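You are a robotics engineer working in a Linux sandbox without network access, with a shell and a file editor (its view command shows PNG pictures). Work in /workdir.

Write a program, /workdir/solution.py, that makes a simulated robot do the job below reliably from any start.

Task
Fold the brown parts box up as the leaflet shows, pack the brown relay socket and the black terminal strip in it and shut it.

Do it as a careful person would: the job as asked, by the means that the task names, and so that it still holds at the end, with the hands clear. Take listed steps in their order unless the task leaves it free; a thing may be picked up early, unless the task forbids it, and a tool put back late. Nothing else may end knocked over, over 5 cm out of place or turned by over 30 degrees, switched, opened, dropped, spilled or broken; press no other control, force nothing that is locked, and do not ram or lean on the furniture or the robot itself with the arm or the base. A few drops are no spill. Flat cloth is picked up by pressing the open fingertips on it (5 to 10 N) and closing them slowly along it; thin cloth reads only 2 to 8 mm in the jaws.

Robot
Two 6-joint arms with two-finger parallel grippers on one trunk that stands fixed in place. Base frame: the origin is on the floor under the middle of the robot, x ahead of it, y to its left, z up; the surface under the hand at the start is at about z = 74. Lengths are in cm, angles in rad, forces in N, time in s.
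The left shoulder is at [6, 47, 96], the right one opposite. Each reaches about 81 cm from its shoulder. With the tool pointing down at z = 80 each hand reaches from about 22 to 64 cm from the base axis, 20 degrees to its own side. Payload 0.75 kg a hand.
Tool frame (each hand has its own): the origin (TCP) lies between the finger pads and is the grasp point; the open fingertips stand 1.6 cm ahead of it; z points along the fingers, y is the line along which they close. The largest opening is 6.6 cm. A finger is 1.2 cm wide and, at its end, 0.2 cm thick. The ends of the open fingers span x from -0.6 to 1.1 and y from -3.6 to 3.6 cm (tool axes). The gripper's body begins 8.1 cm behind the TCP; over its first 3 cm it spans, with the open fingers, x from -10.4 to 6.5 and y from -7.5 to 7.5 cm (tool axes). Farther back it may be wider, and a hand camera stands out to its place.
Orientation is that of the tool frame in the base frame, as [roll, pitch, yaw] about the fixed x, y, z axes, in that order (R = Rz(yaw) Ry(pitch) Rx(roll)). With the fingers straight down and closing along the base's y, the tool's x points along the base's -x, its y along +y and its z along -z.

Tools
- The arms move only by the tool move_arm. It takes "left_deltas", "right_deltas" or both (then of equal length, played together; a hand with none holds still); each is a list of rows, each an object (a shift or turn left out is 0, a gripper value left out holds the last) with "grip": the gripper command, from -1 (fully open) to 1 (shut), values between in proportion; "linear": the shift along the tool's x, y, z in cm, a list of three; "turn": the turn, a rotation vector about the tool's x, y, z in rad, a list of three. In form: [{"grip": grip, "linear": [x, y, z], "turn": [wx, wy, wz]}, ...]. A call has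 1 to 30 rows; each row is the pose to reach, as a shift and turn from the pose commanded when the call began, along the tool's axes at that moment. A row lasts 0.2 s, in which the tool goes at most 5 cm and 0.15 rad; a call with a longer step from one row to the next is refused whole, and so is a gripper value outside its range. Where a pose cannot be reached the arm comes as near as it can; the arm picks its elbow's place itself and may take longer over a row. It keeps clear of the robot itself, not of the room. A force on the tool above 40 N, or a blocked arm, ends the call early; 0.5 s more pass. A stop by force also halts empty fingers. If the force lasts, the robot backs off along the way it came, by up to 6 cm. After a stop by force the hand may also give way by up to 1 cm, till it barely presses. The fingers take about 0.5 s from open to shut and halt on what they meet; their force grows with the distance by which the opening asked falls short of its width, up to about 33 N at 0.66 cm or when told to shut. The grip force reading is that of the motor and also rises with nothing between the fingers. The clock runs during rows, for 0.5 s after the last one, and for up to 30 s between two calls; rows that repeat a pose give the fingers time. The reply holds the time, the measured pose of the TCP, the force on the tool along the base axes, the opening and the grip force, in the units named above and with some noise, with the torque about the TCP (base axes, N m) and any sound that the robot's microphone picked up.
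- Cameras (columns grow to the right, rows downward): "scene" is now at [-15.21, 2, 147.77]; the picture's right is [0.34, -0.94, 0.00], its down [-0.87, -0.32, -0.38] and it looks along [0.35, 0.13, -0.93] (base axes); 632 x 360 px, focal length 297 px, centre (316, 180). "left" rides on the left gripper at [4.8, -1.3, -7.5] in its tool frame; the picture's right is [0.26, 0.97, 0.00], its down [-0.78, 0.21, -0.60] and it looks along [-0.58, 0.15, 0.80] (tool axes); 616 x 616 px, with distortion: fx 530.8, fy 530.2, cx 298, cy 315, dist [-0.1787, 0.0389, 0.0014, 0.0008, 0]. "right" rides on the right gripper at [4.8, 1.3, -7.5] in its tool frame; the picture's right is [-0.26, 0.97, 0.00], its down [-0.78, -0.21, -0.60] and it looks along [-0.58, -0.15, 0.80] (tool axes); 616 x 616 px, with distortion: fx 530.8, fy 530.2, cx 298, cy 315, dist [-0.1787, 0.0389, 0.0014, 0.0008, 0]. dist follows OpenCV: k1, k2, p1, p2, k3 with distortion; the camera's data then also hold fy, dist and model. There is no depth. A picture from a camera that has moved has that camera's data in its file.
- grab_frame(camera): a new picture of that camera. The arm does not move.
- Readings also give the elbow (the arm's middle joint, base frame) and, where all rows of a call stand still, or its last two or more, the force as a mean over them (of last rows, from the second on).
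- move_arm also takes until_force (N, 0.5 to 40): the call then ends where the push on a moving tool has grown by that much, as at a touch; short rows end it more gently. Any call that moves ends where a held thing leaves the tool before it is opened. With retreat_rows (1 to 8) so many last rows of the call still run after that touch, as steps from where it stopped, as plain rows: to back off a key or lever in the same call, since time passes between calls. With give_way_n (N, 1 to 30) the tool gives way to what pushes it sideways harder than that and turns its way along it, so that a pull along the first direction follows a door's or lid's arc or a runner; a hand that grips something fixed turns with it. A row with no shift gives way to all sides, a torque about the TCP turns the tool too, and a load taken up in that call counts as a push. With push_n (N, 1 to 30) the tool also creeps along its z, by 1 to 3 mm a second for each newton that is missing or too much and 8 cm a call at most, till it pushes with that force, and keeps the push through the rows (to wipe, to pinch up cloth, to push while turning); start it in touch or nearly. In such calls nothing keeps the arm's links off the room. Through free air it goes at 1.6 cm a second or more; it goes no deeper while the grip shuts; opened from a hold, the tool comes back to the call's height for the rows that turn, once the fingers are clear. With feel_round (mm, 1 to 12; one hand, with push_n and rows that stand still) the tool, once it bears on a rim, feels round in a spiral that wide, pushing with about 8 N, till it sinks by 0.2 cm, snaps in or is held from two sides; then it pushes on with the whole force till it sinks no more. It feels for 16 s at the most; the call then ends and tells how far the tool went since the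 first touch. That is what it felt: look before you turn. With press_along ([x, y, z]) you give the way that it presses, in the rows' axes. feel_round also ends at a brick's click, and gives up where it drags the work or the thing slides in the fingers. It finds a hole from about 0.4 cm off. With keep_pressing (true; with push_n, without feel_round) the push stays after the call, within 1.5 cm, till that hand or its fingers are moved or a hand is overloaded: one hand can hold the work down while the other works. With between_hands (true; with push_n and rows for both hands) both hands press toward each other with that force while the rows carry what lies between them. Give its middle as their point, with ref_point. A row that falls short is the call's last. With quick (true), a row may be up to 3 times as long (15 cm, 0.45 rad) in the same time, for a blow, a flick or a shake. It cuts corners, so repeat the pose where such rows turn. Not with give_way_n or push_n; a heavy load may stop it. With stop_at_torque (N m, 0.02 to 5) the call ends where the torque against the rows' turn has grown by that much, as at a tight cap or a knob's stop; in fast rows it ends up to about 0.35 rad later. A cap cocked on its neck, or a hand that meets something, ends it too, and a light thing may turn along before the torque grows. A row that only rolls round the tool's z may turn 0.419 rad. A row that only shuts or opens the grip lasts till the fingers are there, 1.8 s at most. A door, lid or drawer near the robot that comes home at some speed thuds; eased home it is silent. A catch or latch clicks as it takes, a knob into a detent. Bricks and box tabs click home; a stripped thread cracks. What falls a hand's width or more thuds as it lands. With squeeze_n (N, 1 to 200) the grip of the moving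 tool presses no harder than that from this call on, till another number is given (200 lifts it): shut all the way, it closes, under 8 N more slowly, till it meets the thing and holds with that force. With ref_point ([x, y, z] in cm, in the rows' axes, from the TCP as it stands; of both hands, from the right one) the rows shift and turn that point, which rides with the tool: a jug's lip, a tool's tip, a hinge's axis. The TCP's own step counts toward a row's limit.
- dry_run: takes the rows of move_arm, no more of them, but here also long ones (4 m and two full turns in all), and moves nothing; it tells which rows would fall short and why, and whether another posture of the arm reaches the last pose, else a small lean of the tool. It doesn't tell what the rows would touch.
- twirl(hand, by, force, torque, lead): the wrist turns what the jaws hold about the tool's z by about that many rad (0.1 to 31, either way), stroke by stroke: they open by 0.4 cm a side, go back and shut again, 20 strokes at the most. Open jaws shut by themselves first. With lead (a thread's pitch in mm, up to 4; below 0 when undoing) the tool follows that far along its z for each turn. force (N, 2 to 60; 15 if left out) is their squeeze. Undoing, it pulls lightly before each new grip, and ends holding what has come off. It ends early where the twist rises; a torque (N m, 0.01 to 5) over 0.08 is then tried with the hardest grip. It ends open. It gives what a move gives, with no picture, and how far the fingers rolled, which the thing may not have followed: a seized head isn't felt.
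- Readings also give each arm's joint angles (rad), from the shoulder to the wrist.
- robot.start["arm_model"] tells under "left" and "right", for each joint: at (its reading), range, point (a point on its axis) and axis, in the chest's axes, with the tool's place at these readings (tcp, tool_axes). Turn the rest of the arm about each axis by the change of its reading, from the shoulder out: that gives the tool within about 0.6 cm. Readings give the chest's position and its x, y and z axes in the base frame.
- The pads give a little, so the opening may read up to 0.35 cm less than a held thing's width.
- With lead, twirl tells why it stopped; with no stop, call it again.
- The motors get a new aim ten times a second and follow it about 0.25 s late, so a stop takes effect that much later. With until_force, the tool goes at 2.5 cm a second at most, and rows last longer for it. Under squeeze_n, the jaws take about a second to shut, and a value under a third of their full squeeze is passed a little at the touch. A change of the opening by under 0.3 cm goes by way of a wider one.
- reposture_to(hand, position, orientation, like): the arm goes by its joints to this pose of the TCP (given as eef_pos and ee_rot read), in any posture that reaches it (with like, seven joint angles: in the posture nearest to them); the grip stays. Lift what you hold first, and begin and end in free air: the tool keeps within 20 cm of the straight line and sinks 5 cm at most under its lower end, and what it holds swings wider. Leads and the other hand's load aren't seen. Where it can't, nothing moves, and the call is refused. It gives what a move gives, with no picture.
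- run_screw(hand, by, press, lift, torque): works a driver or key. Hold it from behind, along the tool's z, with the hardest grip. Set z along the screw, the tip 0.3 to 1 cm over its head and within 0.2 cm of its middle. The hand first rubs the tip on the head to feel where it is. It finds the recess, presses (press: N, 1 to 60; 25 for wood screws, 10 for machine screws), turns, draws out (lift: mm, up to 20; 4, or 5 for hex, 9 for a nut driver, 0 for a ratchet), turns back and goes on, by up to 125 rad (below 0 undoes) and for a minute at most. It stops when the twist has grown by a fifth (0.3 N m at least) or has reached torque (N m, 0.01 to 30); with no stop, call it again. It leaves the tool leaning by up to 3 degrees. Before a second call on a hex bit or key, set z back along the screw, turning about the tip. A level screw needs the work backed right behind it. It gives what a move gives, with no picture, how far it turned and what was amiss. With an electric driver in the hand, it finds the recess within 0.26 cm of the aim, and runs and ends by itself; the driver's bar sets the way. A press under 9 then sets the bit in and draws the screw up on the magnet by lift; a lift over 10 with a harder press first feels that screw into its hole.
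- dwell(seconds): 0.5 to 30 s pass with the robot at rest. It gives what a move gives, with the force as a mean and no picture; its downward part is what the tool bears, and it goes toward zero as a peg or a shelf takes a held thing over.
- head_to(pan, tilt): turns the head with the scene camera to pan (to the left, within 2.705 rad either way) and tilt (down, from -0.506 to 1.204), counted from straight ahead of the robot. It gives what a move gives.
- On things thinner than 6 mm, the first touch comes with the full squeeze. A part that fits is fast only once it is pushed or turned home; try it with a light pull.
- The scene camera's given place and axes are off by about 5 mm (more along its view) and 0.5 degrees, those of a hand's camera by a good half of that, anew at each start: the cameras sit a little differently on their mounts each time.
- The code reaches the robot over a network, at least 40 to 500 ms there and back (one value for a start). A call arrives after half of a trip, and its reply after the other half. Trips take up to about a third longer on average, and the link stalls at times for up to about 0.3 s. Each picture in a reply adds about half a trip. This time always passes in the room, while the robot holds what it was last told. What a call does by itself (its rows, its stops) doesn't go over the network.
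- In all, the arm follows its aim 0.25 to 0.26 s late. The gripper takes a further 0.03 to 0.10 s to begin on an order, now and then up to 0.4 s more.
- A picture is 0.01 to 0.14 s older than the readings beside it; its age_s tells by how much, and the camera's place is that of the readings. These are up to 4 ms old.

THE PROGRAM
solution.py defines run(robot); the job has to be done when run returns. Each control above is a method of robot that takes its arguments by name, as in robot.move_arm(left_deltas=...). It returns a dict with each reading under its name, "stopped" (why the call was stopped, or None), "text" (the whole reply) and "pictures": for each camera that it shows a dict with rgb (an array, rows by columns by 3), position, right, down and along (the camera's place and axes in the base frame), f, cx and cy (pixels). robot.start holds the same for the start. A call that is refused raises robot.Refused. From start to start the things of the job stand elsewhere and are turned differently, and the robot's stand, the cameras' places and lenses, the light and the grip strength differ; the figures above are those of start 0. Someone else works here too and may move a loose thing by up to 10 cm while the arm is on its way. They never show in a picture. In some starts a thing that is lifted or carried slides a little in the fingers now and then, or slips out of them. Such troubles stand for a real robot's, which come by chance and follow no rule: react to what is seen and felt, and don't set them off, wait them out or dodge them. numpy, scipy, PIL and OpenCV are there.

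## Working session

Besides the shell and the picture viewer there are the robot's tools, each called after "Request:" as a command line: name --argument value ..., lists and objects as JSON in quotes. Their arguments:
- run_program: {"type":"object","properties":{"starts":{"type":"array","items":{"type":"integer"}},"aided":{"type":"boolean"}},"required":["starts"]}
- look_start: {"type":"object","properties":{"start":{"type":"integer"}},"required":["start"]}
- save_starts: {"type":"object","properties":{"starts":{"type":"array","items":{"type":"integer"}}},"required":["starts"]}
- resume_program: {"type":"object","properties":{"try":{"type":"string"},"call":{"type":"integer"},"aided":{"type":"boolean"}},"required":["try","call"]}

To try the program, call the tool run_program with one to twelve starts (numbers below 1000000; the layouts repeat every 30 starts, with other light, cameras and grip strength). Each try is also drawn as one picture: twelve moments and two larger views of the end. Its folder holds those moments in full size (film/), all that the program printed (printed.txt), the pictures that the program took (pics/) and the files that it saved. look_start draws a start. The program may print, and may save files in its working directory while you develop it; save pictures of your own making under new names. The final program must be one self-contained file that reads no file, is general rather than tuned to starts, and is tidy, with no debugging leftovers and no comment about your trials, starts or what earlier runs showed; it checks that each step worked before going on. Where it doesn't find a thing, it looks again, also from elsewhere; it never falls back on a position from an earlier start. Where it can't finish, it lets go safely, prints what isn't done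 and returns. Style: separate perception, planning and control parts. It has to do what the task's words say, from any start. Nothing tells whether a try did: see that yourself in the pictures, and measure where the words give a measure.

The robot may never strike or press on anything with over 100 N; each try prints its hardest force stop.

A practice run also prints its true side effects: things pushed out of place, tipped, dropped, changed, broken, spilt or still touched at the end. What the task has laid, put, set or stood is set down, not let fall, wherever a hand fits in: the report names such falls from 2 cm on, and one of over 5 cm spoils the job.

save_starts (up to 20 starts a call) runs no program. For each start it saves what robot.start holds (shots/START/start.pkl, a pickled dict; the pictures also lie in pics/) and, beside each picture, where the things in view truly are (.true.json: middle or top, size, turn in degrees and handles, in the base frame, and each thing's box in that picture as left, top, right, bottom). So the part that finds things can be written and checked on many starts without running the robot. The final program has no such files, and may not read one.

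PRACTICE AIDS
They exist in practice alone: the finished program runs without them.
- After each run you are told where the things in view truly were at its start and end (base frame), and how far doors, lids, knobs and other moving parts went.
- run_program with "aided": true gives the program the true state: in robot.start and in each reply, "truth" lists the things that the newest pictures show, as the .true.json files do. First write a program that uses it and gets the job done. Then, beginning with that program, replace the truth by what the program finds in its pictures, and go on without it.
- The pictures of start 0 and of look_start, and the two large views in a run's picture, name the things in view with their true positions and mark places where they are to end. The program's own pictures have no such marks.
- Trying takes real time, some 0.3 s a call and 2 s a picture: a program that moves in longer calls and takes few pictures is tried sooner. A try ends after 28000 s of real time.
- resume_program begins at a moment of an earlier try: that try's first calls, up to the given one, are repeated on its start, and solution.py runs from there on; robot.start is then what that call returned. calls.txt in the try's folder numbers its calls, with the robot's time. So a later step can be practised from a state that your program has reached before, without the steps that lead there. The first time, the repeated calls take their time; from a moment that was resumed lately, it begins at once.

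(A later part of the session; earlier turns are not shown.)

```bash
cd /workdir; ls src dev; wc -l src/* dev/*; cat src/a_base.py
```

```text
dev:
a2.py
a3.py
a4.py
a5.py
cal1.py
cal2.py
cal3.py
dry.py
e1.py
e2.py
e3.py
e4.py
fit0.py
fr1.py
kin.py
lay.py
lib0.py
lib1.py
mk.py
show.py
t1.py
vis.py
wrap.py
x1.py
x1_ok050.py
x2.py
x3.py
x4.py

src:
a_base.py
c_control.py
   212 src/a_base.py
   216 src/c_control.py
    18 dev/a2.py
    19 dev/a3.py
    28 dev/a4.py
    17 dev/a5.py
    26 dev/cal1.py
    23 dev/cal2.py
    52 dev/cal3.py
    75 dev/dry.py
    15 dev/e1.py
    28 dev/e2.py
    37 dev/e3.py
    15 dev/e4.py
    52 dev/fit0.py
    24 dev/fr1.py
    24 dev/kin.py
    24 dev/lay.py
    59 dev/lib0.py
   122 dev/lib1.py
     8 dev/mk.py
    23 dev/show.py
    19 dev/t1.py
    15 dev/vis.py
    70 dev/wrap.py
   215 dev/x1.py
   215 dev/x1_ok050.py
    20 dev/x2.py
    27 dev/x3.py
    24 dev/x4.py
  1722 total
import math
import re

import cv2
import numpy as np
from scipy import ndimage
from scipy.optimize import least_squares
from scipy.spatial.transform import Rotation

# ======================================================================
# Geometry (cm, N, s; angles of folds and leans in degrees)
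# ======================================================================

UP = np.array([0.0, 0.0, 1.0])
NONE = np.zeros(3)
TABLE = 74.0
CARD = 0.3
OPEN = 6.6


def unit(v):
    v = np.asarray(v, float)
    return v / np.linalg.norm(v)


def sin(deg):
    return math.sin(math.radians(deg))


def cos(deg):
    return math.cos(math.radians(deg))


def wrap(deg, period=360.0):
    return (deg + period / 2) % period - period / 2


def rodrigues(axis, rad):
    x, y, z = axis
    c, s = math.cos(rad), math.sin(rad)
    k = 1 - c
    return np.array([[c + x * x * k, x * y * k - z * s, x * z * k + y * s],
                     [y * x * k + z * s, c + y * y * k, y * z * k - x * s],
                     [z * x * k - y * s, z * y * k + x * s, c + z * z * k]])


def turn(axis, deg):
    return rodrigues(axis, math.radians(deg))


def exp_rot(v):
    angle = math.sqrt(v[0] ** 2 + v[1] ** 2 + v[2] ** 2)
    return rodrigues(np.asarray(v) / angle, angle) if angle > 1e-14 else np.eye(3)


def log_rot(rot):
    return Rotation.from_matrix(rot).as_rotvec()


def nearest_rot(matrix):
    u, _, v = np.linalg.svd(matrix)
    return u @ v


def upright(x_axis):
    """Tool orientation with the fingers straight down and the tool's x along x_axis."""
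    x = unit([x_axis[0], x_axis[1], 0.0])
    return np.column_stack([x, np.cross(-UP, x), -UP])


def leaned(rot, toward, deg):
    """rot with the gripper's body leaned by deg toward a horizontal direction."""
    return turn(unit(np.cross(UP, toward)), deg) @ rot


def _panels():
    """The blank: name -> (parent, point on the crease, outward direction, outline).

    Its frame lies in the middle of the base: u points to the front wall, w = z x u.
    """
    def strip(u0, w0, u1, w1):
        return [(u0, -w0), (u1, -w1), (u1, w1), (u0, w0)]

    panels = {
        'base': (None, None, None, strip(-7.7, 9.15, 7.65, 9.15)),
        'front': ('base', (7.65, 0), (1, 0), strip(7.65, 9.25, 13.15, 9.25)),
        'top': ('front', (13.15, 0), (1, 0), strip(13.15, 9.1, 13.8, 9.0)),
        'inner': ('top', (13.8, 0), (1, 0), strip(13.8, 8.88, 19.25, 8.62)),
        'back': ('base', (-7.7, 0), (-1, 0), strip(-7.7, 9.25, -13.2, 9.25)),
        'lid': ('back', (-13.2, 0), (-1, 0), strip(-13.2, 8.6, -27.4, 8.6)),
        'flap': ('lid', (-27.4, 0), (-1, 0), strip(-27.4, 8.3, -32.15, 7.05)),
    }
    ear = [(7.3, 9.5), (13.33, 9.5), (13.33, 13.5), (11.3, 14.48), (7.3, 14.48)]
    wing = [(-13.68, 8.6), (-14.27, 10.12), (-15.3, 11.3), (-16.9, 12.46), (-18.92, 13.41),
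            (-24.95, 13.42), (-26.8, 8.6)]
    for s in (1, -1):
        panels['side', s] = ('base', (0, 9.15 * s), (0, s),
                             [(-7.3, 9.15 * s), (7.3, 9.15 * s), (7.3, 14.68 * s), (-7.3, 14.68 * s)])
        panels['wing', s] = ('lid', (0, 8.6 * s), (0, s), [(u, w * s) for u, w in wing])
        for e in (1, -1):
            panels['ear', s, e] = (('side', s), (7.3 * e, 0), (e, 0), [(u * e, w * s) for u, w in ear])
    return panels


PANELS = _panels()
NEAR, FAR = 1, -1      # sign of w
FRONT, BACK = 1, -1    # sign of u


class Box:
    """Where the box lies and how far each crease is folded."""

    def __init__(self, x, y, heading, folds=None):
        self.x, self.y, self.heading = float(x), float(y), float(heading)
        self.folds = dict(folds) if folds else {name: 0.0 for name in PANELS if name != 'base'}
        self.rot = turn(UP, self.heading)
        self.U, self.W = self.rot[:, 0], self.rot[:, 1]
        self.origin = np.array([self.x, self.y, TABLE])

    def placed(self, x, y, heading):
        return Box(x, y, heading, self.folds)

    def folded(self, folds):
        return Box(self.x, self.y, self.heading, {**self.folds, **folds})

    def at(self, u, w, z):
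        return self.origin + self.rot @ np.array([u, w, z], float)

    def frames(self):
        """For each panel (rot, shift) from flat coordinates (z = 0 in mid card) to the base frame."""
        frames = {'base': (self.rot, self.origin + CARD / 2 * UP)}
        for name, (parent, point, out, _) in PANELS.items():
            if parent:
                rot, shift = frames[parent]
                fold = turn((out[1], -out[0], 0), self.folds[name])
                pivot = np.array([point[0], point[1], 0.0])
                frames[name] = (rot @ fold, shift + rot @ (pivot - fold @ pivot))
        return frames

    def point(self, panel, u, w, z=0.0):
        rot, shift = self.frames()[panel]
        return rot @ np.array([u, w, z], float) + shift


JOINTS = [0, 1, 3, 4, 5, 6]


class Kinematics:
    """An arm's chain, in terms of its joint readings; offsets say how far the true angles differ."""

    def __init__(self, model, offsets=0.0):
        chest = np.array([0, 0, 96.0])
        self.model = model
        self.home = np.array(model['at'])[JOINTS] - offsets
        self.limits = np.array(model['range'])[JOINTS]
        self.points = np.array(model['point'])[JOINTS] + chest
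        self.axes = np.array([unit(model['axis'][j]) for j in JOINTS])
        self.tcp = np.array(model['tcp']) + chest
        self.tool = nearest_rot(np.array(model['tool_axes']).T)
        self.shoulder = self.points[1]

    def chain(self, q):
        """TCP, tool orientation, and the joints' axes and places."""
        rot, shift, axes, points = np.eye(3), np.zeros(3), [], []
        for axis, point, angle in zip(self.axes, self.points, q - self.home):
            axes.append(rot @ axis)
            points.append(rot @ point + shift)
            step = rodrigues(axis, angle)
            shift = shift + rot @ (point - step @ point)
            rot = rot @ step
        return rot @ self.tcp + shift, rot @ self.tool, np.array(axes), np.array(points)

    def forward(self, q):
        pos, rot, axes, points = self.chain(q)
        return pos, rot, np.vstack([np.cross(axes, pos - points).T, axes.T])

    def weight(self, q):
        """The torque (N m) of the arm's own weight at each joint."""
        tcp, _, axes, points = self.chain(q)
        torque = np.zeros(6)
        for last, mass, middle in ((1, 0.8, (points[1] + points[2]) / 2), (2, 0.9, (points[2] + points[4]) / 2),
                                   (5, 0.9, 0.6 * points[4] + 0.4 * tcp)):
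            torque[:last + 1] += 0.098 * mass * np.sum(np.cross(middle - points, -UP) * axes, axis=1)[:last + 1]
        return torque

    def inverse(self, pos, rot, q):
        """Joint angles near q for a pose, and whether they reach it."""
        q = np.array(q, float)
        weight = np.array([1, 1, 1, 20, 20, 20.0])
        for _ in range(40):
            p, r, jac = self.forward(q)
            error = np.r_[pos - p, log_rot(rot @ r.T)] * weight
            if np.linalg.norm(error) < 2e-3:
                break
            jac = jac * weight[:, None]
            step = np.linalg.solve(jac.T @ jac + 0.3 * np.eye(6), jac.T @ error)
            q = np.clip(q + step * min(1, 0.4 / np.abs(step).max()), *self.limits.T)
        return q, np.linalg.norm(error) < 0.05 and q[2] > 0.15

    def posture(self, pos, rot):
        """The plainest joint angles for a pose (wrist least twisted), or None if it is out of reach."""
        reach = pos - 20 * rot[:, 2] - self.shoulder
        rest = self.tcp - self.shoulder
        swing = math.atan2(reach[1], reach[0]) - math.atan2(rest[1], rest[0])
        found = []
        for twist, roll in ((0, 0), (0, 2.2), (0, -2.2), (1.3, -1.3), (-1.3, 1.3)):
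            q, reached = self.inverse(pos, rot, [self.home[0] + swing * self.axes[0][2], 0.6, 1.7, twist, 0.7, roll])
            if reached:
                found.append(q)
                if abs(q[3]) < 1.6 and abs(q[5]) < 2.7:
                    break
        return min(found, key=lambda q: abs(q[3]) + 3 * max(0, abs(q[5]) - 2.7), default=None)
```

```bash
cd /workdir; cat src/c_control.py; cat dev/wrap.py; cat dev/mk.py
```

```text
# ======================================================================
# Control
# ======================================================================

class Trouble(Exception):
    """A step did not go as it should."""


class Way:
    """A waypoint: TCP pose, opening, and the force that the fingertips are to exert there."""

    def __init__(self, pos, rot, gap, force=NONE):
        self.pos, self.rot, self.gap, self.force = np.asarray(pos, float), rot, gap, force

    def but(self, shift=NONE, gap=None, force=None):
        return Way(self.pos + shift, self.rot, self.gap if gap is None else gap,
                   self.force if force is None else force)

    def tip(self, toward=None):
        return self.pos + tip_offset(self.rot, self.gap, toward)

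    def turned(self, pivot, rot):
        return Way(pivot + rot @ (self.pos - pivot), rot @ self.rot, self.gap, self.force)


def tip_offset(rot, gap, toward=None):
    """From the TCP to the tip of the finger on the side `toward` (None: midway between the tips)."""
    side = 0.0 if toward is None else np.sign(rot[:, 1] @ toward)
    return rot @ np.array([0.27, side * gap / 2, 1.6])


def tip_at(point, rot, gap, toward=None, force=NONE):
    return Way(point - tip_offset(rot, gap, toward), rot, gap, force)


def distance(a, b):
    """The shift (cm) and the turn (rad) between two waypoints."""
    return np.linalg.norm(b.pos - a.pos), np.linalg.norm(log_rot(a.rot.T @ b.rot))


def between(a, b, count):
    """count even steps from waypoint a to b."""
    spin = log_rot(a.rot.T @ b.rot)
    return [Way(a.pos + t * (b.pos - a.pos), a.rot @ exp_rot(t * spin), a.gap + t * (b.gap - a.gap),
                a.force + t * (b.force - a.force)) for t in np.arange(1, count + 1) / count]


def interpolate(start, ways, step):
    rows = []
    for way in ways:
        shift, spin = distance(start, way)
        need = max(shift / step, spin / 0.125, abs(way.gap - start.gap) / 2.2, np.linalg.norm(way.force - start.force) / 10)
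        rows += between(start, way, max(1, math.ceil(need - 1e-6)))
        start = way
    return rows


class Arm:
    """One arm. Its commands lead the wanted pose by the joints' sag and friction and by the wanted force."""

    STIFFNESS = np.array([85, 220, 220, 25, 55, 10]) * 100.0       # N cm / rad
    SAG = np.array([0, 2.5, 2.3, 10, 7.5, 0]) * 1e-3               # rad per N m of the arm's weight
    FRICTION = np.array([4.5, 4, 9.5, 2.5, 2.5, 6]) * 1e-3         # rad
    LOAD_FRICTION = np.array([0, 1.15, 0, 2, 1.2, 0]) * 1e-3       # rad per N m

    def __init__(self, body, name):
        self.body, self.name = body, name
        self.nominal = self.kin = Kinematics(body.reading['arm_model'][name])
        self.way = Way(NONE, np.eye(3), OPEN)
        self.q, self.command = None, None
        self.lead, self.trim = np.zeros(6), np.zeros(6)

    def read(self, key):
        return self.body.reading[f'{self.name}_{key}']

    def measured_joints(self):
        rot = Rotation.from_euler('xyz', self.read('ee_rot')).as_matrix()
        return self.nominal.inverse(np.array(self.read('eef_pos')), rot, np.array(self.read('joint angles'))[JOINTS])[0]

    def measured(self):
        return Way(*self.kin.forward(self.measured_joints())[:2], self.read('finger_gap'))

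    def sync(self):
        """Command the present pose outright, so that the rows that follow have a known origin."""
        self.q = self.measured_joints()
        self.way = self.measured().but(gap=self.way.gap)
        self.lead, self.trim = np.zeros(6), np.zeros(6)
        pos, rot, _ = self.nominal.forward(self.q - self.SAG * self.kin.weight(self.q))
        self.command = Way(pos, rot, self.way.gap)
        self.body.reading = self.body.robot.reposture_to(
            hand=self.name, position=pos.tolist(), orientation=Rotation.from_matrix(rot).as_euler('xyz').tolist(),
            like=self.read('joint angles'))

    def calibrate(self, offsets):
        self.kin = Kinematics(self.nominal.model, offsets)
        self.way = Way(*self.kin.forward(self.q)[:2], self.way.gap, self.way.force)

    def solve(self, rows):
        """Joint angles along rows, or None if one of them is out of reach."""
        q, path = self.q, []
        for way in rows:
            q, reached = self.kin.inverse(way.pos, way.rot, q)
            if not reached:
                return None
            path.append(q)
        return path

    def dead_band(self, weight):
        return self.FRICTION + self.LOAD_FRICTION * np.abs(weight)

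    def aim(self, way, q):
        """The pose to command so that the joints come to q and the fingertips exert the way's force."""
        weight = self.kin.weight(q)
        band = self.dead_band(weight)
        self.lead = np.clip(self.lead + 3 * (q - self.q), -band, band)
        self.trim = self.trim * np.exp(-np.abs(q - self.q) / 0.15)
        self.way, self.q = way, q
        jac = self.kin.forward(q)[2]
        torque = jac[:3].T @ way.force + jac[3:].T @ np.cross(1.6 * way.rot[:, 2], way.force)
        aim = q + self.lead + self.trim - self.SAG * weight + torque / self.STIFFNESS
        return Way(*self.nominal.forward(np.clip(aim, *self.kin.limits.T))[:2], way.gap)

    def deltas(self, aims):
        pos, rot = self.command.pos, self.command.rot
        self.command = aims[-1]
        return [{'grip': float(np.clip(1 - 2 * aim.gap / OPEN, -1, 1)), 'linear': (rot.T @ (aim.pos - pos)).tolist(),
                 'turn': log_rot(rot.T @ aim.rot).tolist()} for aim in aims]

    def go(self, *ways, step=3.5, rest=0, **options):
        rows = interpolate(self.way, ways, step)
        self.body.play({self: rows + rows[-1:] * rest}, **options)

    def route(self, way):
        """Rows to a far pose, along a straight line in joint space."""
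        goal = self.kin.posture(way.pos, way.rot)
        if goal is None:
            raise Trouble(f'the {self.name} hand cannot reach')
        fine = [self.kin.forward(q)[:2] for q in np.linspace(self.q, goal, 21)]
        pace = max(max(np.linalg.norm(b[0] - a[0]) / 3.8, np.linalg.norm(log_rot(a[1].T @ b[1])) / 0.135)
                   for a, b in zip(fine, fine[1:]))
        count = max(1, math.ceil(20 * max(pace, np.abs(goal - self.q).max() / 20 / 0.25)))
        return [Way(*self.kin.forward(q)[:2], way.gap) for q in np.linspace(self.q, goal, count + 1)[1:]]

    def travel(self, way, *then, step=3.5):
        self.body.play({self: self.route(way) + interpolate(way, then, step)})

    def settle(self, tolerance=0.15):
        """Take out what the joints' friction has left of the way."""
        for _ in range(3):
            if np.linalg.norm(self.measured().pos - self.way.pos) < tolerance:
                return
            miss = self.q - self.measured_joints()
            miss[np.abs(miss) < 0.001] = 0
            edge = 0.8 * self.dead_band(self.kin.weight(self.q)) * np.sign(miss)
            stuck = (edge - self.lead) * miss > 0
            self.trim += np.where(stuck, 0.5, 1) * miss
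            self.lead = np.where(stuck, edge, self.lead)
            self.go(self.way)

    def press(self, way, force, **options):
        """Come down on what lies at way and bear on it with that force."""
        touch = way.but(-0.15 * UP, force=NONE)
        self.go(touch, touch, way.but(force=-force * UP), step=0.5, rest=1, **options)
        height = self.measured().pos[2] - way.pos[2]
        if abs(height) > 0.15:
            self.go(self.way.but(shift=height * UP))
        return height


class Body:
    """The robot with both arms; plays rows and keeps the last readings."""

    def __init__(self, robot):
        self.robot, self.reading = robot, robot.start
        self.left, self.right = Arm(self, 'left'), Arm(self, 'right')
        self.left.sync()
        self.right.sync()

    def play(self, rows, **options):
        count = max(len(r) for r in rows.values())
        rows = {arm: r + r[-1:] * (count - len(r)) for arm, r in rows.items()}
        joints = {arm: arm.solve(r) for arm, r in rows.items()}
        for arm in rows:
            if joints[arm] is None:
                raise Trouble(f'the {arm.name} hand cannot reach')
        aims, source = {arm: [arm.command] for arm in rows}, []
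        for k in range(count):
            goal = {arm: arm.aim(rows[arm][k], joints[arm][k]) for arm in rows}
            steps = np.array([distance(aims[arm][-1], goal[arm]) for arm in rows]) / (4.9, 0.147)
            parts = max(1, math.ceil(steps.max()))
            source += [k] * parts
            for arm in rows:
                aims[arm] += between(aims[arm][-1], goal[arm], parts)
        for k in range(0, len(source), 30):
            deltas = {f'{arm.name}_deltas': arm.deltas(aims[arm][k + 1:k + 31]) for arm in rows}
            self.reading = self.robot.move_arm(**deltas, **options)
            stopped, text = self.reading['stopped'], self.reading['text']
            if stopped or 'out of reach' in text:
                idle = {arm: arm.way for arm in (self.left, self.right) if arm not in rows}
                self.left.sync()
                self.right.sync()
                for arm, way in idle.items():
                    arm.go(way)
                if stopped and 'left the tool' in stopped:
                    done = source[min(len(source) - 1, k + int(re.search(r'row (\d+)', text).group(1)))]
                    return self.play({arm: interpolate(arm.way, r[done:], 3.8) for arm, r in rows.items()}, **options)
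                raise Trouble(f'a move ended early: {stopped or "out of reach"}')

    def both(self, left, right, step=3.5, **options):
        self.play({self.left: interpolate(self.left.way, left, step),
                   self.right: interpolate(self.right.way, right, step)}, **options)

    def wait(self, seconds):
        self.reading = self.robot.dwell(seconds=seconds)


# ---------------- development harness (not part of the final program) ----------------
import pickle, base64, json, time as _time
np.set_printoptions(precision=2, suppress=True, linewidth=200)
FAKE = False
RESUME = None
TN = {'right side': ('side', 1), 'left side': ('side', -1), 'right front ear': ('ear', 1, 1), 'left front ear': ('ear', -1, 1),
      'right back ear': ('ear', 1, -1), 'left back ear': ('ear', -1, -1), 'front wall': 'front', 'wall top': 'top', 'inner wall': 'inner',
      'back wall': 'back', 'lid': 'lid', 'right lid wing': ('wing', 1), 'left lid wing': ('wing', -1), 'lid flap': 'flap'}
def short(k):
    return k[:2] if isinstance(k, str) else k[0][0] + 'NF'[k[1] < 0] + ('fb'[k[2] < 0] if len(k) > 2 else '')
class Spy:
    def __init__(s, robot):
        s.r = robot; s.start = robot.start; s.n = 0; s.T = {}; s.k = 0; s.Refused = robot.Refused; s.t = 0; s.take(robot.start); s.fresh = {}
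    def take(s, r):
        t = r.get('truth'); t = t['things'] if isinstance(t, dict) else t or []
        s.fresh = {x['name']: x for x in t}; s.T.update(s.fresh)
    def __getattr__(s, name):
        f = getattr(s.r, name)
        def call(**kw):
            r = f(**kw); s.n += 1; s.t = r.get('t', s.t)
            if name == 'grab_frame': s.take(r)
            else:
                s.last = r
                extra = [l for l in r['text'].split('\n') if l and not l.startswith(('t:', 'left_', 'right_', 'chest', 'head', 'truth')) and 'joints allow' not in l]
                extra = [l for l in extra if 'stops so far' not in l or 'stopped' in l]
                if extra and name in ('move_arm', 'reposture_to'): print(f'  >>[{s.n}]', ' | '.join(extra)[:250])
            return r
        return call
    def true_box(s, old=None):
        t = s.T['brown parts box']; b = Box(t['centre'][0], t['centre'][1], t['yaw'] - 90, old.folds if old else None)
        b.heading = wrap(b.heading)
        for n, x in s.fresh.items():
            if n[16:] in TN: b.folds[TN[n[16:]]] = x['now']
        return b
    def snap(s, cam, tag, old=None):
        r = s.grab_frame(camera=cam); s.k += 1
        if FAKE: return old
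        pickle.dump({'pic': r['pictures'][cam], 'truth': list(s.fresh.values()), 'tag': tag, 'cam': cam, 'all': s.T,
                     'read': {k: v for k, v in s.last.items() if k not in ('pictures', 'truth')}}, open(f'p{s.k:03d}.pkl', 'wb'))
        b = s.true_box(old); seen = {TN.get(n[16:]) for n in s.fresh}; t = s.T['brown parts box']
        print(f'#{s.k} t{s.t:.0f} {tag}: ({b.x:.1f},{b.y:.1f},{b.heading:.0f}' + (f',tilt{t["tilt"]}' if t['tilt'] else '') + ')',
              ' '.join(f'{short(k)}={v:.0f}' for k, v in b.folds.items() if abs(v) > 1.5 and k in seen))
        return b
def rep(arm, tag=''):
    m = arm.measured()
    print(f"  {tag} {arm.name[0]} e{m.pos - arm.way.pos} r{np.degrees(log_rot(m.rot @ arm.way.rot.T)).round(1)} F{arm.read('wrist_force')} g{m.gap}")
def save_state(job, stage):
    spy = job.body.robot; job.body.robot = None; rd = job.body.reading
    job.body.reading = {k: v for k, v in rd.items() if k not in ('pictures', 'truth')}
    st = dump_state(job)
    job.body.robot = spy; job.body.reading = rd
    if not FAKE: pickle.dump((st, stage, spy.n, spy.T, spy.k), open(f'state_{stage}.pkl', 'wb'))
    print(f'== {stage} call {spy.n} t{spy.t:.0f}')
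def dump_state(job):
    import io
    class P(pickle.Pickler):
        def reducer_override(s, o):
            if isinstance(o, type) and globals().get(o.__name__) is o and o.__module__ == Box.__module__: return eval, (o.__name__,)
            return NotImplemented
    f = io.BytesIO(); P(f).dump(job); return f.getvalue()
def load_state(robot):
    import io
    class U(pickle.Unpickler):
        def find_class(s, m, n):
            return (lambda name: globals()[name]) if n == 'eval' else super().find_class(m, n)
    st, stage, n, T, k = pickle.loads(base64.b64decode(RESUME))
    job = U(io.BytesIO(st)).load(); spy = Spy(robot); spy.T = T; spy.k = k; spy.n = n; spy.last = job.body.reading; job.body.robot = spy
    return job, stage
# build solution.py: mk.py file... [resume=RUN:stage]
import sys,glob,base64,pickle
fs=[a for a in sys.argv[1:] if '=' not in a]; s=''.join(open(f).read() for f in fs)
for a in sys.argv[1:]:
    if a.startswith('resume='):
        run,stage=a[7:].split(':'); d=glob.glob(f'/workdir/runs/{run}*')[0]; raw=open(f'{d}/state_{stage}.pkl','rb').read()
        s+=f'\nRESUME={base64.b64encode(raw)!r}\n'; print('resume',d.split('/')[-1],'call',pickle.loads(raw)[2])
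open('/workdir/solution.py','w').write(s)
```

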